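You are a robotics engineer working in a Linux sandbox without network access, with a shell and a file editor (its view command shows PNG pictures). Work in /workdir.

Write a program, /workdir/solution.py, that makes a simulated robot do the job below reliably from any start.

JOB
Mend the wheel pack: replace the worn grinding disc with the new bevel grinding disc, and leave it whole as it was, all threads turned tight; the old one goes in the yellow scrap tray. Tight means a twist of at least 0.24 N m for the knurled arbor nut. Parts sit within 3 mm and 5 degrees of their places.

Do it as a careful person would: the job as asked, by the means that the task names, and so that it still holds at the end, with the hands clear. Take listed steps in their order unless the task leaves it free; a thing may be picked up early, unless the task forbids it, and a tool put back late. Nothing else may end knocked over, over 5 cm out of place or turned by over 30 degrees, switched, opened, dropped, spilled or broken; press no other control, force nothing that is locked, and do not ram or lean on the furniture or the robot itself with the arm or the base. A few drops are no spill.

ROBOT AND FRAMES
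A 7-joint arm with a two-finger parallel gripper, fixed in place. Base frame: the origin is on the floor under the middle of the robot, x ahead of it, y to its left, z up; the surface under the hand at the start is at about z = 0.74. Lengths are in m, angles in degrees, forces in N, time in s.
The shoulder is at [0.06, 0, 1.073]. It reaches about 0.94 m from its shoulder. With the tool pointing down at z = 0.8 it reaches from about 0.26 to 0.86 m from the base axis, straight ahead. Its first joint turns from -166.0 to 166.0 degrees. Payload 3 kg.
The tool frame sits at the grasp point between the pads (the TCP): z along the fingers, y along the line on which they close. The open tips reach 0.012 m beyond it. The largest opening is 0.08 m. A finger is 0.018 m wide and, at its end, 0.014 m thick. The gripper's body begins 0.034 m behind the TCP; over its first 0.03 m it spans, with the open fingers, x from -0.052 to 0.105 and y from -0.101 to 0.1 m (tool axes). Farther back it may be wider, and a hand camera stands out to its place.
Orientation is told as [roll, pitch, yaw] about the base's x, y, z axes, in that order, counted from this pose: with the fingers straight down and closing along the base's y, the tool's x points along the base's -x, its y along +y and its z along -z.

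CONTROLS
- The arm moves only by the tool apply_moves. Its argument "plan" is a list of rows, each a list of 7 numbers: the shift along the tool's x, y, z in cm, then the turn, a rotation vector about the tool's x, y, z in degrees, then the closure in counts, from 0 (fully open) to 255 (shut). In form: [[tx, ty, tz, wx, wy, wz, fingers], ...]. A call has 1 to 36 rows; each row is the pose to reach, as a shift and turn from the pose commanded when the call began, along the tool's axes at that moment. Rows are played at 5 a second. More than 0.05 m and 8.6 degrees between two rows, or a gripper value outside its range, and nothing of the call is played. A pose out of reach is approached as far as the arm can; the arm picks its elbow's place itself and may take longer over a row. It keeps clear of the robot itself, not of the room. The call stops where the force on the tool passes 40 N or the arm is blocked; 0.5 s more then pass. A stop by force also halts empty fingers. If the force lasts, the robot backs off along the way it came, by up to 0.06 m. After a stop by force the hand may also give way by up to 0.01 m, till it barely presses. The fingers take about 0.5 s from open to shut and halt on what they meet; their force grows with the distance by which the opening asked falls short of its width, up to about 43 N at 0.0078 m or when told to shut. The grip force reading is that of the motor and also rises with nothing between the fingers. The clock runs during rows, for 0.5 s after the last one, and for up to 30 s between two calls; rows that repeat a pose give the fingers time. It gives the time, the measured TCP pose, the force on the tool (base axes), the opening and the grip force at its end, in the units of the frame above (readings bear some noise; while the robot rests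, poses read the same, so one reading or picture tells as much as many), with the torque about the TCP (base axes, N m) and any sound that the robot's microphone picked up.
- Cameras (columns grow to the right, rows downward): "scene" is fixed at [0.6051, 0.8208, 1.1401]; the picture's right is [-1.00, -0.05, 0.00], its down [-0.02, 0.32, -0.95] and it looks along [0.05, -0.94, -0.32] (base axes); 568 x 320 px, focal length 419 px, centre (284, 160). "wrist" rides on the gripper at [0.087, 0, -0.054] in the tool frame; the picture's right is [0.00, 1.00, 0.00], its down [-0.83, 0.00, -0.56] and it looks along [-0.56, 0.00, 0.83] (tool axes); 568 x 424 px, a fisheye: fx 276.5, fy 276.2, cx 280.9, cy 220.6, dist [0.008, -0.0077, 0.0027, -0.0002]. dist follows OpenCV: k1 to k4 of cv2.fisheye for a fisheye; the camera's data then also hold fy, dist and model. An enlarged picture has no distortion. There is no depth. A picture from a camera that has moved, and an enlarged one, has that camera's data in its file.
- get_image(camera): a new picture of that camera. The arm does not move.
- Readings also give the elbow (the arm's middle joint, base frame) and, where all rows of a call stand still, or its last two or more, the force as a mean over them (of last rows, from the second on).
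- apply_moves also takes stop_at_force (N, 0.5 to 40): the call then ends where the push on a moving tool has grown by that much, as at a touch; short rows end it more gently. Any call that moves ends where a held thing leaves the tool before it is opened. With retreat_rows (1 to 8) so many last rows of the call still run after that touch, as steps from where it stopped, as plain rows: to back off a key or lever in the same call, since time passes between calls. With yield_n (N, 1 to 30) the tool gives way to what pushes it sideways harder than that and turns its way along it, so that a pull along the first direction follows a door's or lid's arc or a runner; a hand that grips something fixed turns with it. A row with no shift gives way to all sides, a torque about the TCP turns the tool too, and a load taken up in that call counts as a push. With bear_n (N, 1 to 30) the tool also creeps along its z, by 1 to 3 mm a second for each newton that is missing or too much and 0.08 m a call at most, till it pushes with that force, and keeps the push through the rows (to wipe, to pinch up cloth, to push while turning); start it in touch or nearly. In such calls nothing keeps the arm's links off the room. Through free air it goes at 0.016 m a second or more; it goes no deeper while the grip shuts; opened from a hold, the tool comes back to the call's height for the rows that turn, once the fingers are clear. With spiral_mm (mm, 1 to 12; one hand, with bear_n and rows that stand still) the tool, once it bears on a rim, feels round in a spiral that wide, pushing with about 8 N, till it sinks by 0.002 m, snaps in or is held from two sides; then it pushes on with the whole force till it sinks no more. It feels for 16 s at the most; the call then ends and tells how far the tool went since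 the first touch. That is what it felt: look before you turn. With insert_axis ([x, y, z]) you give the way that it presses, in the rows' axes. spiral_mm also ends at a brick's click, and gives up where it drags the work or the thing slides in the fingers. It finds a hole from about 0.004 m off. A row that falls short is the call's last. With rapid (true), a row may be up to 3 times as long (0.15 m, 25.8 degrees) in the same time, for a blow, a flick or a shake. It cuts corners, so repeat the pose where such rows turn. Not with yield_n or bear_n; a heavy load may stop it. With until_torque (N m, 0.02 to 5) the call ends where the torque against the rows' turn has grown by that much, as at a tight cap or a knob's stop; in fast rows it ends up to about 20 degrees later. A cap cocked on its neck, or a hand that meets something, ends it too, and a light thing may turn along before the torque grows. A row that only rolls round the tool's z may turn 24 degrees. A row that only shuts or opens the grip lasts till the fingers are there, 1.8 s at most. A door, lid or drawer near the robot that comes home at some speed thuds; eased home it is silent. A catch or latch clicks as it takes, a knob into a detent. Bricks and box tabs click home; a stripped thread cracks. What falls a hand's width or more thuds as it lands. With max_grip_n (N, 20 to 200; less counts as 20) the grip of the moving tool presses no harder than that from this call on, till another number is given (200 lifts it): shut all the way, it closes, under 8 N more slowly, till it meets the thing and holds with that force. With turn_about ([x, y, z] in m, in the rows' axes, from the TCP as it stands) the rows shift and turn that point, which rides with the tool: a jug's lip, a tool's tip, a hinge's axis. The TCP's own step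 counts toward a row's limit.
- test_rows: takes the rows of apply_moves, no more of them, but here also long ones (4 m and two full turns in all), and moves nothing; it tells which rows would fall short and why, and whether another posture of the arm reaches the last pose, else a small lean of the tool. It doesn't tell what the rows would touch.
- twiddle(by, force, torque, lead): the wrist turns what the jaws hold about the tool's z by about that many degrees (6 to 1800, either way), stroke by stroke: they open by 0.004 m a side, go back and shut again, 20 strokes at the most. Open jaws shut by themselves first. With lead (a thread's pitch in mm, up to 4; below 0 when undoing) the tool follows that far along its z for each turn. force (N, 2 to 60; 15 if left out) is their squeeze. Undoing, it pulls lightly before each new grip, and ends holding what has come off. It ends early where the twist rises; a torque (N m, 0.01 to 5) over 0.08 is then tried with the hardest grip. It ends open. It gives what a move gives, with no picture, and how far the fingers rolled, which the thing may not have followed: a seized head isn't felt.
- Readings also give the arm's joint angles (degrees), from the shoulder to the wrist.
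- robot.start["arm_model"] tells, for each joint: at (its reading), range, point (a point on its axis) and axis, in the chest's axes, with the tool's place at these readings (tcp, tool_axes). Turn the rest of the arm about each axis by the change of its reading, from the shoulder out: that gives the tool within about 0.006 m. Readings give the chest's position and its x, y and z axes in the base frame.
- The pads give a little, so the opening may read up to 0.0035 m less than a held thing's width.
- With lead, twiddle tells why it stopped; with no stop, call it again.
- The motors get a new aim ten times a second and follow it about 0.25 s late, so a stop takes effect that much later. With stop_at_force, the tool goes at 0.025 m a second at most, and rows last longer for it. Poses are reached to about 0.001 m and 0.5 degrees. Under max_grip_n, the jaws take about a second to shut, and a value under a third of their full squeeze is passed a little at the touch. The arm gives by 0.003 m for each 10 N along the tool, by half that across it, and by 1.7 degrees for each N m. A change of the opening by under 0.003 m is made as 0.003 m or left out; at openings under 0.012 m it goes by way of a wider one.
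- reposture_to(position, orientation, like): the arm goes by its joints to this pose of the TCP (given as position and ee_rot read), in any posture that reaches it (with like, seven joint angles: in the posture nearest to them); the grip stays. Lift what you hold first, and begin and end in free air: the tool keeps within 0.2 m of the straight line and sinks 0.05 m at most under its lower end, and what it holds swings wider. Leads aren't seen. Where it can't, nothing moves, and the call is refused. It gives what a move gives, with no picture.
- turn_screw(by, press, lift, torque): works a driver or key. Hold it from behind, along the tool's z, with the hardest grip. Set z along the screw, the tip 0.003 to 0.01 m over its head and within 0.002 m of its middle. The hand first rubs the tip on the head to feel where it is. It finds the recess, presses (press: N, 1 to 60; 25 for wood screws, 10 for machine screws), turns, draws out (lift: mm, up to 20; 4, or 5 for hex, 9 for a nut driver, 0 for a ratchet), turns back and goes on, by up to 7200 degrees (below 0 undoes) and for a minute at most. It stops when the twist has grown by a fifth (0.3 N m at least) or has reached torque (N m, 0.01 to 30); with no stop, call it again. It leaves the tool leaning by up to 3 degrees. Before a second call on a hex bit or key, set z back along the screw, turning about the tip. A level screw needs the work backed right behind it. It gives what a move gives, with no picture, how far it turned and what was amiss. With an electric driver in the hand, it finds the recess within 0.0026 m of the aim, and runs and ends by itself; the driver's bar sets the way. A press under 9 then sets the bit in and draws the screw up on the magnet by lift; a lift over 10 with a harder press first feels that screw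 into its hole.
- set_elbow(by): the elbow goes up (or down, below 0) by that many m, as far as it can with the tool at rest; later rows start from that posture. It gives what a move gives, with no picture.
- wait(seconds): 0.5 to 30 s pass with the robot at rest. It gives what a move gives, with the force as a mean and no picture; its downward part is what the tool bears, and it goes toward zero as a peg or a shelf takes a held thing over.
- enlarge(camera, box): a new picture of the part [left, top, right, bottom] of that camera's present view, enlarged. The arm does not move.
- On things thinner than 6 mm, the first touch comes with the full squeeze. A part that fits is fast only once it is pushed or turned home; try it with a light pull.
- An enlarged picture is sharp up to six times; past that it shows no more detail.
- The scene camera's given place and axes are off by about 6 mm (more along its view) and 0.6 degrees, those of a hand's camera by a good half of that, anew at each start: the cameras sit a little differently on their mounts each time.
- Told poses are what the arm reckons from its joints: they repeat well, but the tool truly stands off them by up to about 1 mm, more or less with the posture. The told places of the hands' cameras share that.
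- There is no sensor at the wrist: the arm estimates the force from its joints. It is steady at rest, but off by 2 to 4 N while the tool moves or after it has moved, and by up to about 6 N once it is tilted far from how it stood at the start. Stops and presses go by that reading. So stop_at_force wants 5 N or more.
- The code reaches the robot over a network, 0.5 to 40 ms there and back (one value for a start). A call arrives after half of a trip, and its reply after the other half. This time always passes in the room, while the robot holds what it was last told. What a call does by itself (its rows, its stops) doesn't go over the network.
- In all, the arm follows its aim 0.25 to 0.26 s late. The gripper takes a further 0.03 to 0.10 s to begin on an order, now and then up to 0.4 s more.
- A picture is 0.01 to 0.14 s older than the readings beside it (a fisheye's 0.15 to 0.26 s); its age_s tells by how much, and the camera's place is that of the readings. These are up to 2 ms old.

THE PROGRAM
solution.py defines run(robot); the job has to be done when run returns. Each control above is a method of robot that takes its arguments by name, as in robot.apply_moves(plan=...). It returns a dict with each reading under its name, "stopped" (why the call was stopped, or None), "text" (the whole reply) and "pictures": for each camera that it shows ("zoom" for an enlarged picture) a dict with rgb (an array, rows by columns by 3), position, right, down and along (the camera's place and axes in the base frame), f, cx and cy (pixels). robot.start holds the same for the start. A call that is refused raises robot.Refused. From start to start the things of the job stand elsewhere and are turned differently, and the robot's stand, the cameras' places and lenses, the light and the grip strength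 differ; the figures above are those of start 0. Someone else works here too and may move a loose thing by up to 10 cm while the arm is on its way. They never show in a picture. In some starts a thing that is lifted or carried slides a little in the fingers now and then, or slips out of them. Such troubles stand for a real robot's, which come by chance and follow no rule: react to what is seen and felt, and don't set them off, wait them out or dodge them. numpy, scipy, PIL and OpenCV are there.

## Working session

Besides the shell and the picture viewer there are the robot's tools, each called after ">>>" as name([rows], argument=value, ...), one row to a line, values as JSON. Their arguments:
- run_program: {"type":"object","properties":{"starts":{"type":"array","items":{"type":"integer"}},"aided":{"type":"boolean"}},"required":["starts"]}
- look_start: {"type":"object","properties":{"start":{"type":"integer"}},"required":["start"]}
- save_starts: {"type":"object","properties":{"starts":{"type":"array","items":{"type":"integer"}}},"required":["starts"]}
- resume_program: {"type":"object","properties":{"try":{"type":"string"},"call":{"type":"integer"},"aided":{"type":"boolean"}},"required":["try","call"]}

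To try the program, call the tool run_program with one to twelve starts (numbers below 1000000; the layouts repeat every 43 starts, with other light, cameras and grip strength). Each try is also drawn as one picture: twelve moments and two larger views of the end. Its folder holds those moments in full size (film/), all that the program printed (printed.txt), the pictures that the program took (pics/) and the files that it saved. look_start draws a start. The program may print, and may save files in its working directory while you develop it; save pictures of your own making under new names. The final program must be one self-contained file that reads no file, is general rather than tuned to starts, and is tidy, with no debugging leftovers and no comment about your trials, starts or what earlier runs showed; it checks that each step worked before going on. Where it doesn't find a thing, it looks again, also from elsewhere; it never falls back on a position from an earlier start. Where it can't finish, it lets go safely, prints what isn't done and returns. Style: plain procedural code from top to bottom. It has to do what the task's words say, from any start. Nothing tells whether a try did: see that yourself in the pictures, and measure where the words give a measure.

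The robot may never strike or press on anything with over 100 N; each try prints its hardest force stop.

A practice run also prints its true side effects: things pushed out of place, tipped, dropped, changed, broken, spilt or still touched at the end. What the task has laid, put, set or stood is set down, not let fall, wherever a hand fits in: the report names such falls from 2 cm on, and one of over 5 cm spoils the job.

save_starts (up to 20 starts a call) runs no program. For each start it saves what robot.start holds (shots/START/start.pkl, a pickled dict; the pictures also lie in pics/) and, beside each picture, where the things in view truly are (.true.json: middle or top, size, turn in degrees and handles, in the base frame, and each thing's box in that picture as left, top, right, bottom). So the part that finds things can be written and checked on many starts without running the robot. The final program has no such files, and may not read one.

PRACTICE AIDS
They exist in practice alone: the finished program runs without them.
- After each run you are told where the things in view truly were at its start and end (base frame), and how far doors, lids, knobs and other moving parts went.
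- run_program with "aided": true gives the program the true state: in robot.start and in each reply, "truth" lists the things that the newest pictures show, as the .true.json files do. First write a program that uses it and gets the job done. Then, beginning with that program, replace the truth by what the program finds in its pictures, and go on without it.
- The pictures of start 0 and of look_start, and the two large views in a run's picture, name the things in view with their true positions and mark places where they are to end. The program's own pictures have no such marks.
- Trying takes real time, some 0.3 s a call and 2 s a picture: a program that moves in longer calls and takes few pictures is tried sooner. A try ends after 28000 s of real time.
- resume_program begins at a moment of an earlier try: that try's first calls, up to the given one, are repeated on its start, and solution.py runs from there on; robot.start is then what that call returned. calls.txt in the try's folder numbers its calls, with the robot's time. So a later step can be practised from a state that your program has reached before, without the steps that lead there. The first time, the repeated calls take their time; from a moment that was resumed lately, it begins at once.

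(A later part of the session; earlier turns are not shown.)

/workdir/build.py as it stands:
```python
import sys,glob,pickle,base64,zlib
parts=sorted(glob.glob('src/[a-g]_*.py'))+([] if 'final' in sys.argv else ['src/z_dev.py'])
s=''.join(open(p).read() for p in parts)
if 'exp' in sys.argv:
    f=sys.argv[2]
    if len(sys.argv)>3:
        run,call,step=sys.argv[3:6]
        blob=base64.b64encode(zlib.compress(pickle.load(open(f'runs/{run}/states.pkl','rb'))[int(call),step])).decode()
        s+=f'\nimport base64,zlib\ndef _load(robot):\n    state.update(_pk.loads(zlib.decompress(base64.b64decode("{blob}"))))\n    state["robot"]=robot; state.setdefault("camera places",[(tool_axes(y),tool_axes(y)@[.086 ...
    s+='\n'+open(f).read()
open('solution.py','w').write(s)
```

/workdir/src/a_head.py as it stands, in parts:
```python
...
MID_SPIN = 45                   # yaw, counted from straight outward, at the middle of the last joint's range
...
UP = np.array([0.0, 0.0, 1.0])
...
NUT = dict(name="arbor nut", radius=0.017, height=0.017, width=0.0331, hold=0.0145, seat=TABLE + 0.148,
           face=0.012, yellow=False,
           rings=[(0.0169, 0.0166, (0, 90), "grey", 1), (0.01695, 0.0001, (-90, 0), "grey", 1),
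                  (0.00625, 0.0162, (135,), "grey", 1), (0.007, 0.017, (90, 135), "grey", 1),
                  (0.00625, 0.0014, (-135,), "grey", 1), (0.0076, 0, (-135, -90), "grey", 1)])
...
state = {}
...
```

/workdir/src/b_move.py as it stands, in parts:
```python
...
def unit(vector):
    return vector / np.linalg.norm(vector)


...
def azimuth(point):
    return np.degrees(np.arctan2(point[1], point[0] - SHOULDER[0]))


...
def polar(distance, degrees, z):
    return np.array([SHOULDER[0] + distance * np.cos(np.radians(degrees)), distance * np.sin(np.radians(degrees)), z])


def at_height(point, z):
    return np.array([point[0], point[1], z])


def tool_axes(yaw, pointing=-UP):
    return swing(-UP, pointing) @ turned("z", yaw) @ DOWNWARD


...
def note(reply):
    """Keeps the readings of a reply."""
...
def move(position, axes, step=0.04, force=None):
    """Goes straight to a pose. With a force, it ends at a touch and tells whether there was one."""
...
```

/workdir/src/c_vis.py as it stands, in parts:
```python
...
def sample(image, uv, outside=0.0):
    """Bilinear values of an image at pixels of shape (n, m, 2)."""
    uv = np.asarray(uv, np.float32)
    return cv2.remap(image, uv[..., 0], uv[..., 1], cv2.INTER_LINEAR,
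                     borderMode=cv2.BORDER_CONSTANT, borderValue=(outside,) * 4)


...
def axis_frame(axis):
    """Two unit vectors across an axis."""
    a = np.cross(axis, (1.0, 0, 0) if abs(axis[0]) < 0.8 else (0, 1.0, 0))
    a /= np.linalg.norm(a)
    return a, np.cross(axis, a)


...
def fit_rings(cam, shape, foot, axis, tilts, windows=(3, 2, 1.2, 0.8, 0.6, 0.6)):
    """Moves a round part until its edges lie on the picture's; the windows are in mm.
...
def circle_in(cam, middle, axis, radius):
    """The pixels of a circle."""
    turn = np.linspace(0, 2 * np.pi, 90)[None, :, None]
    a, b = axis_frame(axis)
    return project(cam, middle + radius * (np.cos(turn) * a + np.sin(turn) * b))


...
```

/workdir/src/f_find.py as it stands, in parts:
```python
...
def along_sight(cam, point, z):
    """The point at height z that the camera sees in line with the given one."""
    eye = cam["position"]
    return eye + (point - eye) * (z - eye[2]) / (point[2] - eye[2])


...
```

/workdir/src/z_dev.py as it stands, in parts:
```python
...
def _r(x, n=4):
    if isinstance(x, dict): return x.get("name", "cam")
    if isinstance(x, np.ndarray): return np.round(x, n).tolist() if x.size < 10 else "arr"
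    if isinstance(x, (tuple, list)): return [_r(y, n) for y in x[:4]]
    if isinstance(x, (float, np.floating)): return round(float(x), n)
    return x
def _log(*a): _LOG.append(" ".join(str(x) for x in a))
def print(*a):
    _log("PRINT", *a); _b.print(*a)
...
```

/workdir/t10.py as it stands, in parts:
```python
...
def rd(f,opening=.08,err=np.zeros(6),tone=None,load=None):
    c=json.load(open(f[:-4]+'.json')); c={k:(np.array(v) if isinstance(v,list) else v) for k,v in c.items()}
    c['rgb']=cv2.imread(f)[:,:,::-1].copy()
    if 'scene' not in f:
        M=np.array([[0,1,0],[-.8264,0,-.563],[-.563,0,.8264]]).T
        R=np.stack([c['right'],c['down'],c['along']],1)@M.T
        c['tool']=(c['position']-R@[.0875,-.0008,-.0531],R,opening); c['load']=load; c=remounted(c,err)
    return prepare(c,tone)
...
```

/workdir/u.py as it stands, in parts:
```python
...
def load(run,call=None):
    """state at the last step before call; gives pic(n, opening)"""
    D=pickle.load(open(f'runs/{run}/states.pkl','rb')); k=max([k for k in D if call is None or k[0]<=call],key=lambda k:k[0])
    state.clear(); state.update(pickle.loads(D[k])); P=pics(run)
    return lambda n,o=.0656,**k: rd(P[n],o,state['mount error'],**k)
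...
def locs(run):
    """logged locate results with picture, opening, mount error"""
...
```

View /workdir/v/a.png

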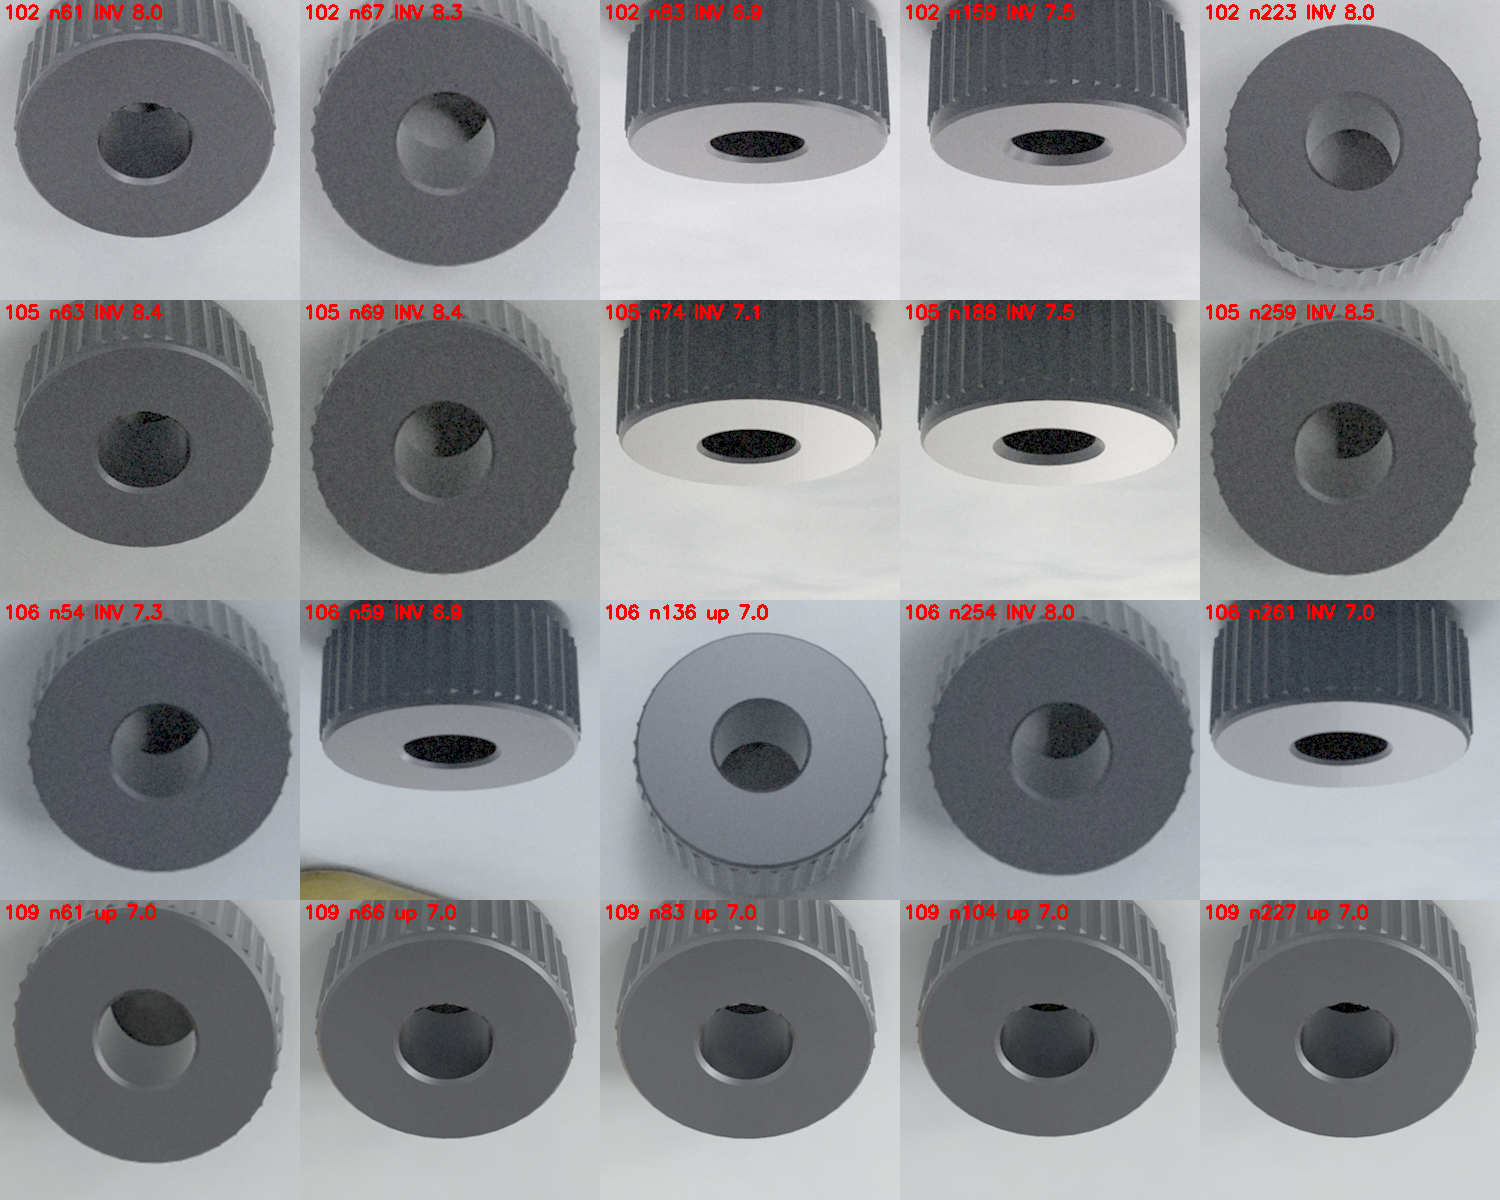

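```bash
cd /workdir && for s in 105 106 108 109 110; do echo == $s; grep -B3 "slipped out" runs/042_start$s/log.txt | grep -v "^--" | sed -E 's/ j \[[^]]*\] e[-0-9.]+//; s/ Tz [-0-9.]+//' | cut -c1-230; done
```

```text
== 105
    79 t253 mv4 g255  [0.4143, 0.2553, 0.7994] [-0.1, -33.1, 149.8] F [1.4, 0.5, -0.8] o 0.0333  
    80 t255 mv5 g255  [0.4146, 0.2562, 0.9457] [0.4, -33.0, 149.4] F [1.1, -1.2, -1.5] o 0.0333  
    81 t257 mv22 g255  [0.3976, 0.2608, 0.9459] [13.5, -9.8, 94.1] F [1.2, -1.7, 0.3] o 0.0 stopped in row 11: the held thing left the tool; the commanded pose is now the measured one 
PRINT Setback: the arbor nut slipped out of the fingers.
    448 t815 mv1 g255  [0.3818, 0.2618, 0.7618] [0.2, -0.2, 109.0] F [-1.1, 0.5, 0.4] o 0.0328  
    449 t816 mv4 g255  [0.3825, 0.2618, 0.8118] [0.2, -0.2, 109.0] F [-0.4, 0.7, -1.0] o 0.0328  
    450 t818 mv5 g255  [0.3812, 0.2628, 0.9445] [-0.1, 0.1, 109.0] F [-0.3, -1.1, -0.3] o 0.0 stopped in row 5: the held thing left the tool; the commanded pose is now the measured one 
PRINT Setback: the arbor nut slipped out of the fingers.
  > plan_release ([0.3782, 0.2691, 0.7621], 'spin 69 lean 56') 1.9s
    665 t1164 mv21 g255  [0.3781, 0.2699, 0.9446] [-0.4, 55.6, 109.0] F [-0.4, 0.7, 1.9] o 0.0325  
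    666 t1165 mv5 g255  [0.3787, 0.2689, 0.8018] [0.2, 55.9, 109.4] F [1.6, 1.0, 3.1] o 0.0 stopped in row 5: the held thing left the tool; the commanded pose is now the measured one 
PRINT Setback: the arbor nut slipped out of the fingers.
== 106
    45 t212 mv1 g255  [0.4629, 0.5834, 0.9449] [0.2, -0.2, -89.7] F [-0.4, -1.0, 0.1] o 0.0333  
    46 t217 mv22 g255  [0.3862, 0.4709, 0.9455] [-0.1, -0.1, 107.7] F [-1.4, 0.4, -0.5] o 0.0333  
    47 t218 mv7 g255  [0.3728, 0.4547, 0.945] [0.0, 0.1, 82.2] F [-0.2, 0.0, 0.2] o 0.0 stopped in row 4: the held thing left the tool; the commanded pose is now the measured one 
PRINT Setback: the arbor nut slipped out of the fingers.
    96 t280 mv7 g108 7 [0.3647, 0.4393, 0.7598] [-0.2, 0.0, -13.8] F [-0.5, -0.9, 1.8] o 0.0464  
    97 t281 mv1 g255  [0.3645, 0.4396, 0.7597] [0.2, 0.0, -14.3] F [-0.2, -0.8, 0.3] o 0.0327  
    98 t282 mv4 g255  [0.3643, 0.4395, 0.806] [0.3, -0.1, -13.8] F [-1.3, -0.2, 1.9] o 0.0 stopped in row 4: the held thing left the tool; the commanded pose is now the measured one 
PRINT Setback: the arbor nut slipped out of the fingers.
    296 t525 mv4 g255  [0.3625, 0.4359, 0.8126] [-0.1, 0.1, -19.9] F [-1.1, 0.0, -0.7] o 0.0331  
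    297 t526 mv5 g255  [0.362, 0.4359, 0.9445] [-0.1, 0.1, -19.8] F [-0.4, 0.0, -0.3] o 0.0333  
    298 t529 mv11 g255  [0.3599, 0.436, 0.9449] [-0.5, -0.2, 55.3] F [-1.2, -0.9, -0.8] o 0.0333  
PRINT Setback: the arbor nut slipped out of the fingers.
== 108
    70 t256 mv7 g97 7 [0.6279, 0.5315, 0.8893] [0.0, -0.2, 43.1] F [-0.3, -0.2, 1.3] o 0.0498  
    71 t256 mv1 g255  [0.628, 0.5315, 0.8895] [-0.1, -0.2, 43.1] F [-0.3, -0.3, 1.0] o 0.0364  
    72 t259 mv10 g255 12 [0.6277, 0.5315, 0.9233] [-0.1, -0.3, 43.1] F [-0.2, -0.9, -1.8] o 0.0 stopped in row 10: the held thing left the tool; the commanded pose is now the measured one 
PRINT Setback: the clamp flange slipped out of the fingers.
== 109
  > plan_release ([0.2982, 0.4427, 0.7568], 'spin -0 lean 0') 0.1s
    53 t218 mv1 g255  [0.2983, 0.4424, 0.9451] [0.1, -0.1, 61.7] F [-0.1, -1.1, -1.8] o 0.0328  
    54 t220 mv5 g255  [0.2983, 0.442, 0.7963] [0.0, 0.4, 61.8] F [-0.6, -0.3, -0.6] o 0.0 stopped in row 5: the held thing left the tool; the commanded pose is now the measured one 
PRINT Setback: the arbor nut slipped out of the fingers.
    68 t234 mv7 g108 7 [0.3168, 0.4322, 0.7544] [0.2, 0.0, 49.1] F [-0.1, -1.1, 1.1] o 0.0461  
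    69 t235 mv1 g255  [0.3168, 0.4321, 0.7543] [0.2, 0.0, 49.1] F [-0.4, -1.1, 0.8] o 0.0331  
    70 t236 mv4 g255  [0.3175, 0.4321, 0.8024] [-0.1, 0.2, 49.1] F [-0.8, 0.3, -0.4] o 0.0 stopped in row 4: the held thing left the tool; the commanded pose is now the measured one 
PRINT Setback: the arbor nut slipped out of the fingers.
== 110
    156 t353 mv7 g45 7 [0.3793, 0.4132, 0.754] [0.3, 0.1, 52.2] F [0.0, 0.2, -0.8] o 0.0663  
    157 t354 mv1 g255  [0.3792, 0.4131, 0.7539] [0.3, 0.1, 52.2] F [-0.1, 0.5, -0.7] o 0.0525  
    158 t356 mv4 g255  [0.3791, 0.4128, 0.8035] [0.0, -0.2, 52.6] F [-1.0, 0.6, -1.1] o 0.053  
PRINT Setback: the new disc slipped out of the fingers.
    173 t372 mv7 g45 7 [0.3964, 0.4012, 0.7534] [0.2, -0.2, 29.8] F [-0.9, -0.2, -1.6] o 0.0663  
    174 t373 mv1 g255  [0.3964, 0.4008, 0.7532] [0.2, -0.2, 29.8] F [0.7, -0.2, -1.9] o 0.0525  
    175 t374 mv4 g255  [0.3958, 0.401, 0.8029] [-0.1, -0.1, 30.2] F [-1.4, 1.4, -2.6] o 0.0 stopped in row 4: the held thing left the tool; the commanded pose is now the measured one 
PRINT Setback: the new disc slipped out of the fingers.
```

```bash
cd /workdir && cat > tt.py <<'E'
import re,sys,glob
for run in sorted(glob.glob(f'runs/{sys.argv[1]}*')):
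    L=open(run+'/log.txt').read()
    if 'STEP tighten' not in L: continue
    tw=[l for l in L.split('\n') if 'twiddle' in l][-1]
    T=L[L.index('STEP tighten'):].split('STEP check')[0]
    r=re.findall(r'mv1 g(\d+) +\[.*?\] \[.*?, .*?, (.*?)\] F .*? Tz (\S+) o (\S+)',T)
    s='';p=None
    for g,y,t,o in r:
        if (g=='255')!=p: s+=' |'+y+': '; p=g=='255'
        s+='%d '%round(100*float(t))
    print(run[9:],s,re.findall(r'tight: (\S+)',T),tw.split()[-12:][0:3])
E
python tt.py 042
```

```text
start100  |54.0: 8 17 5 13 13 12 11  |108.9: 16 53 51 52 48 45 31 41 30 28 21 9 8 18 32 76 55  |76.9: 15  ['0.40'] ['0.0519', 'j', '[7,']
start103  |102.7: -13 -11 2 -5 -3 -4 -10  |158.0: -7 2 36 17 30 26 44 48  |144.5: -5  ['0.52'] ['2.0', 'the', 'twist']
start104  |111.8: -6 -5 -1 1 2 5 -9  |166.5: -15 16 45 47  |161.5: 16  ['0.31'] ['673.0', 'the', 'twist']
start107  |100.0: 3 -3 7 5 6 10 4  |155.3: 8 20 40 48 48  |147.2: 7  ['0.41'] ['675.0', 'the', 'twist']
start108  |88.0: -21 -6 -5 -10 -6 -18 0  |143.2: -4 28 24 15 11 26 27 63 66  |127.1: 2  ['0.64'] ['105.0', 'the', 'twist']
start109  |103.6: -4 7 7 -1 3 4 15  |158.3: 6 -4 36 31 46 57  |149.2: 10  ['0.47'] ['673.0', 'the', 'twist']
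start110  |102.2: -4 8 -8 -2 1 1 -6  |157.7: -11 -14 34 46 57  |149.7: -5  ['0.59'] ['269.0', 'the', 'twist']
start111  |102.6: -18 4 7 0 2 -1 5  |158.8: 16 39 48 16 47 35 23 22 16 26 44 26 21 13 -5 -9 6 25 42 37 51  |118.8: -13  ['0.49'] ['675.0', 'the', 'twist']
```

```bash
cd /workdir && grep -E "STEP|PRINT|twiddle|over_pack|measure_hold|plan_|stopped" runs/042_start110/log.txt | sed -E 's/ j \[[^]]*\] e[-0-9.]+//; s/ Tz [-0-9.]+//' | cut -c1-200 | sed -n '22,80p'
```

```text
  > plan_release ([0.2201, 0.6189, 0.7574], 'spin -23 lean 0') 0.1s
    104 t298 mv15 g255 6 [0.2196, 0.619, 0.7564] [0.0, 0.0, 52.2] F [-0.6, 0.7, 0.1] o 0.053 stopped in row 15: the force on the tool changed by as much as was asked; the commanded pose now lies on th
STEP mount ['new disc'] call 108
STEP pick_up ['new disc'] call 108
  > plan_grip ([0.4189, 0.3344, 0.763], 'spin -30 lean 7') 0.1s
  > measure_hold ([-1.3, 0.4, 14.4], [10.2, -0.4], False) 0.1s
STEP lay_aside ['new disc'] call 127
  > measure_hold ([-1.2, -0.1, 14.3], [10.0, -0.3], False) 0.1s
  > plan_release ([0.3791, 0.4135, 0.7553], 'spin -0 lean 10') 0.1s
    138 t335 mv15 g255 6 [0.3796, 0.4137, 0.7549] [-0.1, 10.0, 52.6] F [0.3, 0.1, -0.3] o 0.0525 stopped in row 15: the force on the tool changed by as much as was asked; the commanded pose now lies o
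PRINT Setback: the new disc sat askew in the fingers.
STEP back_off [] call 142
STEP mount ['new disc'] call 144
STEP pick_up ['new disc'] call 144
  > plan_grip ([0.379, 0.4127, 0.7538], 'spin 0 lean 0') 0.0s
PRINT Setback: the new disc slipped out of the fingers.
STEP back_off [] call 159
STEP mount ['new disc'] call 161
STEP pick_up ['new disc'] call 161
  > plan_grip ([0.3958, 0.4002, 0.7542], 'spin -20 lean 0') 0.1s
    175 t374 mv4 g255  [0.3958, 0.401, 0.8029] [-0.1, -0.1, 30.2] F [-1.4, 1.4, -2.6] o 0.0 stopped in row 4: the held thing left the tool; the commanded pose is now the measured one 
PRINT Setback: the new disc slipped out of the fingers.
STEP back_off [] call 175
STEP mount ['new disc'] call 177
STEP pick_up ['new disc'] call 177
  > plan_grip ([0.3958, 0.4014, 0.7538], 'spin -20 lean 0') 0.1s
  > measure_hold ([0.0, 0.0, 13.5], [-0.0, -0.0], np.True_) 0.1s
  > over_pack ([0.4685, 0.6427, 0.8439], [0.4685, 0.6426, 0.74], [1.2, -0.8, 0.0]) 0.1s
  > measure_hold ([0.0, 0.0, 13.4], [-0.0, -0.0], np.True_) 0.1s
  > over_pack ([0.4682, 0.6419, 0.8627], [0.4684, 0.6423, 0.74], [1.2, -0.8, 0.0]) 0.1s
STEP mount ['clamp flange'] call 208
STEP pick_up ['clamp flange'] call 208
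  > plan_grip ([0.2885, 0.473, 0.7524], 'spin 0 lean 0') 0.0s
  > measure_hold ([0.0, 0.0, 13.9], [-0.0, -0.0], np.True_) 0.1s
  > over_pack ([0.4682, 0.6421, 0.8626], [0.4684, 0.6424, 0.74], [1.2, -0.8, 0.0]) 0.1s
  > measure_hold ([0.0, 0.0, 14.0], [-0.0, -0.0], np.True_) 0.2s
  > over_pack ([0.468, 0.6424, 0.8758], [0.4679, 0.6423, 0.74], [1.2, -0.8, 0.0]) 0.1s
STEP screw_on [] call 238
STEP pick_up ['arbor nut'] call 238
  > plan_grip ([0.3781, 0.5015, 0.7545], 'spin -0 lean 0') 0.0s
  > measure_hold ([0.0, 0.0, 13.7], [-0.0, -0.0], np.True_) 0.1s
  > over_pack ([0.4682, 0.6422, 0.8758], [0.4683, 0.6424, 0.74], [1.2, -0.8, 0.0]) 0.1s
  > measure_hold ([0.0, 0.0, 13.9], [-0.0, -0.0], np.True_) 0.1s
    266 t470 mv5 g255 8 [0.4682, 0.6425, 0.9127] [0.1, 0.0, -122.2] F [0.3, -1.4, -0.5] o 0.0325 stopped in row 5: the force on the tool changed by as much as was asked; the commanded pose now lies on
    268 t514 twiddle {'by': 720, 'force': 20, 'lead': 1.75, 'torque': 0.3} [0.4681, 0.6425, 0.9097] [-0.2, 0.5, -2.8] F [0.4, -1.8, -1.9] o 0.0507 720.0 None
    271 t564 twiddle {'by': 720, 'force': 20, 'lead': 1.75, 'torque': 0.3} [0.4676, 0.6424, 0.9054] [0.2, -0.4, 11.9] F [1.2, -0.2, -1.1] o 0.0517 720.0 None
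    274 t624 twiddle {'by': 720, 'force': 20, 'lead': 1.75, 'torque': 0.3} [0.468, 0.6425, 0.9029] [0.0, -0.1, 44.7] F [1.6, -1.2, -0.8] o 0.0517 720.0 None
    276 t693 twiddle {'by': 513, 'force': 20, 'lead': 1.75, 'torque': 0.3} [0.4683, 0.6421, 0.9031] [0.1, -0.2, 79.6] F [0.2, -1.2, -0.2] o 0.0517 319.0 None
    278 t742 twiddle {'by': 555, 'force': 20, 'lead': 1.75, 'torque': 0.3} [0.468, 0.6415, 0.9057] [0.0, -0.3, 57.2] F [0.6, 0.4, 0.3] o 0.0515 555.0 None
    280 t805 twiddle {'by': 720, 'force': 20, 'lead': 1.75, 'torque': 0.3} [0.4678, 0.6414, 0.9062] [0.1, -0.1, 90.8] F [0.2, -0.5, 0.0] o 0.051 269.0 the twist at the wrist rose to the torque asked f
  > over_pack ([0.4676, 0.6409, 0.8879], [0.4676, 0.6409, 0.74], [1.2, -0.8, 0.0]) 0.1s
STEP tighten [] call 285
  > over_pack ([0.468, 0.641, 0.8882], [0.4678, 0.6411, 0.74], [1.2, -0.8, 0.0]) 0.1s
PRINT The nut is tight: 0.59 N m.
STEP check_result [] call 304
  > over_pack ([0.4679, 0.6407, 0.888], [0.4679, 0.6407, 0.74], [1.2, -0.8, 0.0]) 0.1s
PRINT The wheel pack is mended.
```

```bash
cd /workdir && cat > x7.py <<'E'
def _run(robot):
    _load(robot)
    def tr(pos,yaw,like):
        try: note(robot.reposture_to(position=list(map(float,pos)),orientation=[0,0,float(yaw)],like=list(map(float,like)))); state["aim"]=np.array(pos); return True
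        except robot.Refused as e: _log("REF",_r(np.array(pos)),yaw,like,e); return False
    h=azimuth(state["tcp"])
    move(state["tcp"],tool_axes(h+MID_SPIN))
    note(robot.set_elbow(by=.3))
    move(state["tcp"],tool_axes(h))
    move(at_height(state["tcp"],1.04),state["axes"])
    tr(polar(.45,h,1.06),h,[h,-15,0,135,0,60,0])
    move(polar(.65,h,1.04),state["axes"])
    note(robot.set_elbow(by=.3))
    move(polar(.4,h,.95),state["axes"])
E
python build.py exp x7.py 042_start101 47 lay_aside && python -c "import solution" && echo ok; head -60 runs/042_start101/calls.txt | tail -20 | cut -c1-120
```

```text
ok
34 63.3 s apply_moves
35 64.4 s apply_moves
36 115.2 s twiddle
37 120.1 s apply_moves
38 121.2 s apply_moves
39 173.3 s twiddle
40 178.3 s apply_moves
41 179.4 s apply_moves
42 202.8 s twiddle
43 203.6 s apply_moves
44 204.5 s apply_moves
45 205.2 s apply_moves
46 206.3 s apply_moves
47 207.0 s apply_moves
48 207.7 s apply_moves
49 208.4 s apply_moves
50 209.1 s apply_moves
51 209.8 s apply_moves
52 210.6 s apply_moves
53 211.3 s apply_moves
```

>>> resume_program(try="042_start101", call=45)

```text
start 101: the program ran to its end; ended at 225 s after 12 calls; force stops 0; side effects: pack nut is still touched; picture: runs/043_start101/film.png
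truly, at the start (base frame, m): grinding arbor middle [0.287, 0.428, 0.822], turned -52.0 degrees; flat grinding disc middle [0.287, 0.428, 0.804], turned -52.0 degrees; red spacer middle [0.287, 0.428, 0.817], turned -52.0 degrees; conical grinding disc middle [0.287, 0.428, 0.834], turned -52.0 degrees; bevel grinding disc middle [0.488, 0.499, 0.758], turned 141.0 degrees; clamp flange middle [0.287, 0.428, 0.882], turned -52.0 degrees; knurled arbor nut middle [0.287, 0.428, 0.896], turned -52.0 degrees; worn grinding disc middle [0.287, 0.428, 0.869], turned -52.0 degrees; yellow scrap tray top [0.223, 0.642, 0.744], turned -22.0 degrees; scrap tray middle [0.223, 0.642, 0.754], turned -22.0 degrees
truly, at the end (base frame, m): grinding arbor middle [0.287, 0.428, 0.822], turned -52.0 degrees; flat grinding disc middle [0.287, 0.428, 0.804], turned -52.0 degrees; red spacer middle [0.287, 0.428, 0.817], turned -52.0 degrees; conical grinding disc middle [0.287, 0.428, 0.834], turned -52.0 degrees; purple spacer middle [0.287, 0.428, 0.853], turned -52.0 degrees; bevel grinding disc middle [0.488, 0.499, 0.758], turned 141.0 degrees; clamp flange middle [0.287, 0.428, 0.882], turned -52.0 degrees; knurled arbor nut middle [0.248, 0.353, 0.943], turned 167.0 degrees; worn grinding disc middle [0.287, 0.428, 0.869], turned -52.0 degrees; yellow scrap tray top [0.223, 0.642, 0.744], turned -22.0 degrees; scrap tray middle [0.223, 0.642, 0.754], turned -22.0 degrees; peg board middle [0.531, 0.437, 0.752], turned -47.0 degrees
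sim time 224.5 calls 59
```

```bash
cd /workdir && cut -c1-220 runs/043_start101/log.txt
```

```text
    50 get_image wrist 
    51 t212 mv22 g255  [0.2878, 0.4275, 0.9451] [-0.1, 0.0, 128.5] F [0.4, 1.9, -0.4] Tz -0.1 o 0.0327 j [-22, 0, 84, 139, -1, 41, -66] e-0.00  
    52 t214 mv3 g255  [0.2877, 0.4279, 0.945] [-0.1, 0.0, 107.3] F [0.6, 0.9, -0.8] Tz -0.1 o 0.0327 j [-20, 1, 82, 139, -1, 41, -44] e-0.00  
    53 t215 set_elbow {'by': 0.3} [0.2877, 0.4279, 0.945] [-0.1, -0.1, 107.4] F [0.3, 1.0, -0.6] o 0.0327 j [-20, 1, 82, 139, -1, 41, -44] e-0.00 None None
    54 t216 mv7 g255  [0.2877, 0.4282, 0.9454] [-0.1, 0.2, 62.0] F [-0.9, 2.0, -1.7] Tz -0.13 o 0.0327 j [-16, 1, 78, 139, -2, 41, 1] e-0.01  
    55 t218 mv3 g255  [0.2875, 0.4284, 1.0393] [0.0, 0.3, 62.0] F [0.6, 1.4, -2.3] Tz -0.15 o 0.0327 j [-3, -19, 62, 132, 19, 58, -15] e0.09  
    56 t220 reposture_to {'position': [0.271321218377625, 0.39729503226619395, 1.06], 'orientation': [0, 0, 61.991489488412434], 'like': [61.991489488412434, -15.0, 0.0, 135.0, 0.0, 60.0, 0.0]} [0.271, 0.397, 1.0599] [-0
    57 t222 mv6 g255  [0.3652, 0.5746, 1.0397] [-0.2, -0.2, 61.9] F [0.1, 0.0, -1.4] Tz -0.09 o 0.0327 j [59, 19, 3, 97, -1, 63, 1] e-0.00  
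    58 t223 set_elbow {'by': 0.3} [0.3652, 0.5738, 1.0393] [-0.2, -0.2, 61.9] F [0.1, 0.6, -1.8] o 0.0327 j [59, 19, 3, 98, -1, 63, 1] e-0.00 None None
    59 t224 mv7 g255  [0.2475, 0.3526, 0.9509] [-0.2, -0.3, 61.9] F [0.0, 1.9, -1.5] Tz -0.1 o 0.0327 j [60, -14, 2, 155, 0, 40, 0] e0.00  
```

```bash
cd /workdir && cat > t31.py <<'E'
exec(open('u.py').read())
def underside(cam, foot, axis):
    foot = fit_rings(cam, dict(NUT, rings=NUT["rings"][:2]), foot, axis, False, (1, 0.6, 0.6))[0]
    face = foot + NUT["height"] * axis * (axis[2] > 0)
    a, b = axis_frame(axis)
    gap = max(0.00015, 1.0 * np.linalg.norm(face - cam["position"]) / cam["f"])
    def edge(radius):
        out=[]
        for da in (-.0002,0,.0002):
          for db in (-.0002,0,.0002):
            m=face+da*a+db*b
            step = sample(cam["grey"], circle_in(cam, m, axis, radius + gap)) - sample(cam["grey"], circle_in(cam, m, axis, radius - gap))
            out.append(np.abs(step.reshape(10, -1).mean(1)).mean())
        return out
    return edge(.007),edge(.0076),edge(.009),gap
D=[]
for run in sorted(glob.glob('runs/042_*'))+['runs/041_start46','runs/017_start1','runs/017_start2','runs/017_start42']:
    run=run[5:]; s=''
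    I=[i for i in locs(run) if i['name']=='arbor nut' and i['foot'][2]<.762 and i['share']>.68 and (i['tilt']<6 or i['tilt']>174)]
    for i in I[:22]:
        c=rd(i['f'],i['o'],i['err']); top=at_height(i['foot'],i['foot'][2]+(.017 if i['tilt']<90 else 0)); top=along_sight(c,top,.757)
        e=underside(c,top-.017*UP,UP); eye=unit(c['position']-top)[2]
        s+=' %d%s:%.0f/%.0f/%.0f'%(i['n'],'g' if eye<.6 else 'f' if np.linalg.norm(c['position']-top)>.2 else 'c',1000*e[0][4],1000*e[1][4],1000*e[2][4])
    print(run,s)
E
python t31.py
```

```text
042_start100  62c:156/8/5 180f:212/7/4 184c:163/6/6
042_start101 
042_start102  61c:181/12/10 67f:189/14/7 83g:332/74/2 153f:77/89/13 159g:173/290/3 223c:82/13/8 230f:173/15/13 236g:314/72/5 319f:77/115/14 339f:52/174/13 344c:49/190/6 367f:24/178/11 382g:171/289/5 431c:93/12/10 438f:195/7/9 442c:167/7/11 449g:327/70/3 532c:60/132/9 539f:22/174/8 555g:193/334/3 618c:117/68/11 625f:214/10/9
042_start103  62c:115/4/3 180f:133/4/3 184c:129/5/2
042_start104  60c:138/6/5 179f:84/84/3 183c:140/4/3
042_start105  63c:196/16/11 69f:208/14/17 74g:379/175/4 88f:188/9/15 94g:376/209/3 168f:39/198/15 183f:25/204/11 188g:246/331/8 251c:84/11/12 259f:198/19/12 265g:381/185/4 318c:34/126/8 345f:36/215/10 375f:176/108/85 396f:274/302/7 402f:29/197/12 408g:255/375/8 458f:323/47/14 463f:205/14/18 469g:176/216/6 532c:86/83/13 570f:293/430/11
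042_start106  54f:178/9/11 59g:293/75/3 136c:281/6/5 254f:176/11/9 261g:359/99/2
042_start107  61c:167/2/2 179f:139/45/3 183c:163/2/2
042_start108  62c:144/4/4 193f:139/3/4 197c:140/3/4
042_start109  61f:226/4/3 66c:216/5/4 78f:213/5/4 83c:221/3/4 104c:207/5/2 223f:212/5/4 227c:226/4/5
042_start110  59c:152/6/9 244f:159/4/3 248c:152/6/5
042_start111  62c:130/4/3 181f:140/5/5 185c:136/6/4
041_start46  63c:166/8/6 180f:195/5/13 184c:179/8/7
017_start1  54f:153/5/4 58c:154/4/4 73f:41/147/5 77c:86/120/3 97c:75/141/4 214f:33/139/7 217c:83/152/2
017_start2  60c:149/2/6 173f:181/3/2 176c:159/3/2
017_start42  60c:119/8/6 205f:132/11/7 208c:121/7/7
```

```bash
cd /workdir && cat > t31.py <<'E'
exec(open('u.py').read())
def chamfer(cam, foot, axis):
    foot = fit_rings(cam, dict(NUT, rings=NUT["rings"][:2]), foot, axis, False, (1, 0.6, 0.6))[0]
    face = foot + NUT["height"] * axis * (axis[2] > 0)
    radii = np.arange(0.0105, 0.004, -0.00005)
    grey = np.vstack([sample(cam["grey"], circle_in(cam, face, axis, radius)) for radius in radii])
    grey = ndimage.uniform_filter(grey, (5, 7), mode=("nearest", "wrap"))
    off = np.abs(grey - grey[:30].mean(0))
    off_face = off > max(0.04, 6 * off[:30].mean())
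    edge = radii[np.argmax(off_face, 0)] * off_face.any(0)
    return np.percentile((edge[:45] + edge[45:]) / 2, (50,75))
if not os.path.exists('nutset.pkl'):
  D=[]
  for run in sorted(glob.glob('runs/042_*'))+['runs/041_start46','runs/017_start1','runs/017_start2','runs/017_start42']:
    run=run[5:]; D+=[(run,i) for i in locs(run) if i['name']=='arbor nut' and i['foot'][2]<.762 and i['share']>.68 and (i['tilt']<6 or i['tilt']>174)][:22]
  pickle.dump(D,open('nutset.pkl','wb'))
last=None
for run,i in pickle.load(open('nutset.pkl','rb')):
        if run!=last: print('\n'+run,end=''); last=run
        c=rd(i['f'],i['o'],i['err']); top=at_height(i['foot'],i['foot'][2]+(.017 if i['tilt']<90 else 0)); top=along_sight(c,top,.757)
        e=chamfer(c,top-.017*UP,UP); eye=unit(c['position']-top)[2]
        print(' %d%s:%.2f/%.2f'%(i['n'],'g' if eye<.6 else 'f' if np.linalg.norm(c['position']-top)>.2 else 'c',*(1000*e)),end='')
E
python t31.py
```

```text
042_start100 62c:6.98/7.05 180f:7.05/7.13 184c:6.98/7.08
042_start102 61c:7.05/7.15 67f:7.10/7.15 83g:7.23/7.33 153f:7.58/7.68 159g:7.83/7.93 223c:6.90/6.95 230f:7.05/7.08 236g:7.30/7.35 319f:7.65/7.70 339f:7.73/7.83 344c:7.65/7.75 367f:7.68/7.73 382g:7.83/7.93 431c:6.98/7.00 438f:7.05/7.13 442c:7.03/7.13 449g:7.23/7.35 532c:7.60/7.63 539f:7.63/7.70 555g:7.83/7.93 618c:6.98/7.03 625f:7.00/7.13
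042_start103 62c:7.03/7.08 180f:7.00/7.05 184c:7.00/7.08
042_start104 60c:7.08/7.15 179f:7.18/7.28 183c:7.08/7.15
042_start105 63c:7.10/7.15 69f:7.08/7.10 74g:7.45/7.48 88f:7.00/7.10 94g:7.53/7.65 168f:7.65/7.73 183f:7.60/7.65 188g:7.90/8.08 251c:6.93/6.95 259f:6.90/7.05 265g:7.58/7.70 318c:7.60/7.63 345f:7.65/7.73 375f:7.45/7.73 396f:7.90/7.98 402f:7.58/7.68 408g:8.08/8.13 458f:7.00/7.25 463f:7.00/7.08 469g:7.58/7.88 532c:7.50/7.55 570f:7.88/7.93
042_start106 54f:7.05/7.10 59g:7.28/7.40 136c:7.00/7.33 254f:7.08/7.15 261g:7.30/7.45
042_start107 61c:7.05/7.15 179f:7.15/7.18 183c:7.03/7.10
042_start108 62c:7.08/7.18 193f:7.05/7.10 197c:7.05/7.15
042_start109 61f:7.03/7.13 66c:7.03/7.08 78f:7.00/7.10 83c:7.03/7.10 104c:7.03/7.13 223f:6.98/7.13 227c:7.03/7.13
042_start110 59c:7.05/7.18 244f:7.03/7.08 248c:7.03/7.15
042_start111 62c:7.03/7.10 181f:7.03/7.03 185c:7.03/7.13
041_start46 63c:7.00/7.15 180f:7.03/7.08 184c:7.03/7.13
017_start1 54f:7.05/7.13 58c:7.08/7.15 73f:7.63/7.73 77c:7.58/7.73 97c:7.68/7.78 214f:7.63/7.70 217c:7.68/7.73
017_start2 60c:6.98/7.05 173f:7.00/7.03 176c:6.98/7.03
017_start42 60c:7.00/7.08 205f:6.98/7.00 208c:6.98/7.05
```

```bash
cd /workdir && wc -l src/*.py && cat src/a_head.py src/b_move.py
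```

```text
   69 src/a_head.py
  159 src/b_move.py
  278 src/c_vis.py
  125 src/d_map.py
  243 src/e_plan.py
  243 src/f_find.py
  318 src/g_job.py
   64 src/z_dev.py
 1499 total
"""Mends the wheel pack: nut and flange off, worn disc into the scrap tray, new disc on, flange and nut back."""

from collections import namedtuple
from itertools import islice

import cv2
import numpy as np
from scipy import ndimage, optimize
from scipy.spatial.transform import Rotation

TABLE = 0.74
TRAY_FLOOR = TABLE + 0.004
STUD_TOP = TABLE + 0.164
THREAD_START = TABLE + 0.1585   # height of the nut's foot where its thread takes
CRUISE = STUD_TOP + 0.041       # TCP height at which a held part clears the wheel pack
PITCH = 1.75                    # of the stud's thread, in mm
TIGHT = 0.24                    # N m
SHOULDER = np.array([0.06, 0.0, 1.073])
UPPER_ARM, FOREARM = 0.327, 0.393
STRETCH = 0.714                 # farthest distance of the wrist from the shoulder
MID_SPIN = 45                   # yaw, counted from straight outward, at the middle of the last joint's range
TURNING_LEAN = -33              # the hand's greatest lean toward its camera with the fingertips at the table
UP = np.array([0.0, 0.0, 1.0])
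DOWNWARD = np.diag([-1.0, 1.0, -1.0])
CELL = 0.002                    # grid of the views from above
SHUT = 255
YELLOW = -0.4                   # a pixel is yellow where its "blue" channel lies under this

# A round part is seen by its circular edges. A ring is (radius, height over the part's foot, slopes of
# the normals of the faces that meet there, picture channel, sign of its outward step or 0 for either).
# "face" is a radius on its upper face, "width" the opening that holds it, "hold" the TCP's height over
# its foot, and "seat" the height of its foot in the pack.
NUT = dict(name="arbor nut", radius=0.017, height=0.017, width=0.0331, hold=0.0145, seat=TABLE + 0.148,
           face=0.012, yellow=False,
           rings=[(0.0169, 0.0166, (0, 90), "grey", 1), (0.01695, 0.0001, (-90, 0), "grey", 1),
                  (0.00625, 0.0162, (135,), "grey", 1), (0.007, 0.017, (90, 135), "grey", 1),
                  (0.00625, 0.0014, (-135,), "grey", 1), (0.0076, 0, (-135, -90), "grey", 1)])
FLANGE = dict(name="clamp flange", radius=0.0185, height=0.012, width=0.0355, hold=0.0135, seat=TABLE + 0.136,
              face=0.015, yellow=False,
              rings=[(0.0186, 0.0004, (-90, 0), "grey", 0), (0.0181, 0.012, (0, 90), "grey", 0),
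                     (0.01865, 0.0114, (0,), "grey", -1), (0.0115, 0.012, (90,), "grey", 0),
                     (0.0102, 0.0108, (180,), "grey", 1), (0.0115, 0, (-90,), "grey", 0),
                     (0.0102, 0.0012, (-180,), "grey", 1)])
WORN = dict(name="worn disc", radius=0.027, height=0.014, width=0.0528, hold=0.0115, seat=TABLE + 0.122,
            face=0.021, yellow=False,
            rings=[(0.027, 0, (-90, 0), "grey", 0), (0.027, 0.0086, (0, 46), "grey", 0),
                   (0.0213, 0.014, (46, 90), "grey", 0), (0.0161, 0.014, (90,), "grey", -1),
                   (0.02, 0, (-90,), "grey", -1)])
NEW = dict(name="new disc", radius=0.027, height=0.014, width=0.0528, hold=0.0135, seat=TABLE + 0.122,
           face=0.021, yellow=True,
           rings=[(0.027, 0, (-90, 0), "blue", 1), (0.027, 0.0086, (0, 46), "blue", 1),
                  (0.0213, 0.014, (46, 90), "blue", 1), (0.0161, 0.014, (90,), "blue", -1),
                  (0.02, 0, (-90,), "blue", -1)])
NUT_HOME = dict(NUT, rings=[(0.0168, 0.0166, (0, 90), "grey", 1), (0.0179, 0, (-90, 0), "grey", 1),
                            (0.00514, 0.016, (90,), "grey", -1)])
SPACER = dict(name="purple spacer", radius=0.028, height=0.018, seat=TABLE + 0.104,
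              face=0.014, yellow=False, covers=[(0.017, h) for h in (0.004, 0.009, 0.018)],
              rings=[(0.02815, -0.0005, (0, 90), "red", -1), (0.0283, -0.0037, (-35, 0), "red", -1),
                     (0.02325, 0, (90,), "red", 1), (0.0159, 0.018, (0, 90), "blue", -1)])

Sighting = namedtuple("Sighting", "foot axis share cam")

state = {}


class Setback(Exception):
    """A step did not work; it may be tried again."""


# ---------------------------------------------------------------- moving

def unit(vector):
    return vector / np.linalg.norm(vector)


def angle_between(a, b):
    return np.degrees(np.arccos(np.clip(a @ b, -1, 1)))


def swing(a, b):
    """The shortest rotation that takes the unit vector a to b."""
    across = np.cross(a, b)
    return Rotation.from_rotvec(across / (np.linalg.norm(across) + 1e-12) * np.radians(angle_between(a, b))).as_matrix()


def turned(axis, degrees):
    return Rotation.from_euler(axis, degrees, degrees=True).as_matrix()


def azimuth(point):
    return np.degrees(np.arctan2(point[1], point[0] - SHOULDER[0]))


def distance_out(point):
    return np.hypot(point[1], point[0] - SHOULDER[0])


def polar(distance, degrees, z):
    return np.array([SHOULDER[0] + distance * np.cos(np.radians(degrees)), distance * np.sin(np.radians(degrees)), z])


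def at_height(point, z):
    return np.array([point[0], point[1], z])


def tool_axes(yaw, pointing=-UP):
    return swing(-UP, pointing) @ turned("z", yaw) @ DOWNWARD


def yaw_of(axes, near):
    """The tool's yaw, counted within half a turn of a given one."""
    spin = tool_axes(0, axes[:, 2]).T @ axes
    return near + (-np.degrees(np.arctan2(spin[1, 0], spin[0, 0])) - near + 180) % 360 - 180


def note(reply):
    """Keeps the readings of a reply."""
    state["tcp"] = np.array(reply["position"])
    state["axes"] = Rotation.from_euler("xyz", reply["ee_rot"], degrees=True).as_matrix() @ DOWNWARD
    state["joints"] = reply["joint angles"]
    state["elbow"] = np.array(reply["elbow"])
    state["opening"] = reply["opening"]
    state["twist"] = reply["ft_torque"][2]
    return reply


def check_hold():
    """Raises if the part that should be in the fingers has left them."""
    part = state["held"]
    if part and state["opening"] < part["width"] - 0.008:
        state["held"] = None
        state["places"][part["name"]], state["lies"][part["name"]] = at_height(state["tcp"], TABLE), UP
        raise Setback(f"the {part['name']} slipped out of the fingers")


def path_to(position, axes, step):
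    """The poses on a straight way from the tool's pose to another, turning within the last joint's range."""
    start, first = state["tcp"], state["axes"]
    yaw = yaw_of(first, azimuth(start) - state["joints"][6])
    spin = 0 if axes is first else yaw_of(axes, azimuth(position) + MID_SPIN) - yaw
    turn = abs(spin) + 1.5 * angle_between(first[:, 2], axes[:, 2])
    count = int(max(np.linalg.norm(position - start) / step, turn / 7.5)) + 1
    return [(start + share * (position - start),
             tool_axes(yaw + share * spin, unit(first[:, 2] + share * (axes[:, 2] - first[:, 2]))))
            for share in np.arange(1, count + 1) / count]


def rows_for(path):
    # Rows count from the pose last commanded, round which the readings scatter a little.
    near = np.linalg.norm(state["aim"] - state["tcp"]) < 0.0015
    base = (state["aim"] + state["tcp"]) / 2 if near else state["tcp"]
    return [[*(100 * (position - base) @ state["axes"]).tolist(),
             *Rotation.from_matrix(state["axes"].T @ axes).as_rotvec(degrees=True).tolist(), state["grip"]]
            for position, axes in path]


def within_reach(position, axes):
    """Whether the arm can come down to a pose from above it."""
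    path = path_to(at_height(position, max(CRUISE, state["tcp"][2])), axes, 0.04)[::-4][::-1]
    path += [(at_height(position, z), axes) for z in np.linspace(CRUISE, position[2], 4)]
    return "would fall short" not in state["robot"].test_rows(plan=rows_for(path))


def move(position, axes, step=0.04, force=None):
    """Goes straight to a pose. With a force, it ends at a touch and tells whether there was one."""
    path = path_to(position, axes, step)
    unknown_ground = np.linalg.norm((position - state.get("arbor", position))[:2]) > 0.4
    options = {"stop_at_force": force or 15} if force or unknown_ground else {}
    for done in range(0, len(path), 22):
        plan = rows_for(path[done:done + 22])
        state["aim"] = path[done + len(plan) - 1][0]
        stopped = note(state["robot"].apply_moves(plan=plan, **options))["stopped"]
        check_hold()
        if stopped and force:
            return True
        if stopped or np.linalg.norm(state["aim"] - state["tcp"]) > 0.008:
            raise Setback(f"a move was cut short ({stopped or 'out of reach'})")
    return False


def move_exactly(position, axes):
    """Goes to a pose and takes out what the first move left of the error."""
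    move(position, axes, 0.02)
    if np.linalg.norm(state["tcp"] - position) > 0.0007 or angle_between(state["axes"][:, 2], axes[:, 2]) > 0.4:
        move(position, axes)


def raise_elbow():
    """Brings the elbow back above the arm where turning the hand has swung it aside."""
    left = unit(np.cross(UP, state["tcp"] - SHOULDER))
    if abs((state["elbow"] - SHOULDER) @ left) > 0.05:
        note(state["robot"].set_elbow(by=0.3))
        check_hold()


def untangle():
    """Takes the arm back to its plain posture, high above the table, if it has wound itself up."""
    if abs(state["joints"][2]) > 70 or abs(state["joints"][4]) > 100:
        heading = azimuth(state["tcp"])
        move(at_height(state["tcp"], 1.04), state["axes"])
        state["aim"] = polar(0.45, heading, 1.06)
        note(state["robot"].reposture_to(position=state["aim"].tolist(), orientation=[0, 0, heading],
                                         like=[heading, -15, 0, 135, 0, 60, 0]))
        check_hold()


def travel(position, axes):
    """Goes to a pose by way of the free air above the things on the table."""
    if state["tcp"][2] < CRUISE - 0.005:
        move(at_height(state["tcp"], CRUISE), state["axes"], 0.03)
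    untangle()
    above = at_height(position, max(position[2], CRUISE))
    if np.linalg.norm(above - state["tcp"]) > 0.002 or np.abs(axes - state["axes"]).max() > 0.02:
        move(above, axes)
    raise_elbow()
    if position[2] < CRUISE:
        move(position, axes, 0.03)


def counts(opening):
    return int(np.clip(SHUT * (1 - opening / 0.08), 0, SHUT))


def set_opening(opening):
    state["grip"] = counts(opening)
    note(state["robot"].apply_moves(plan=[[0, 0, 0, 0, 0, 0, state["grip"]]]))
```

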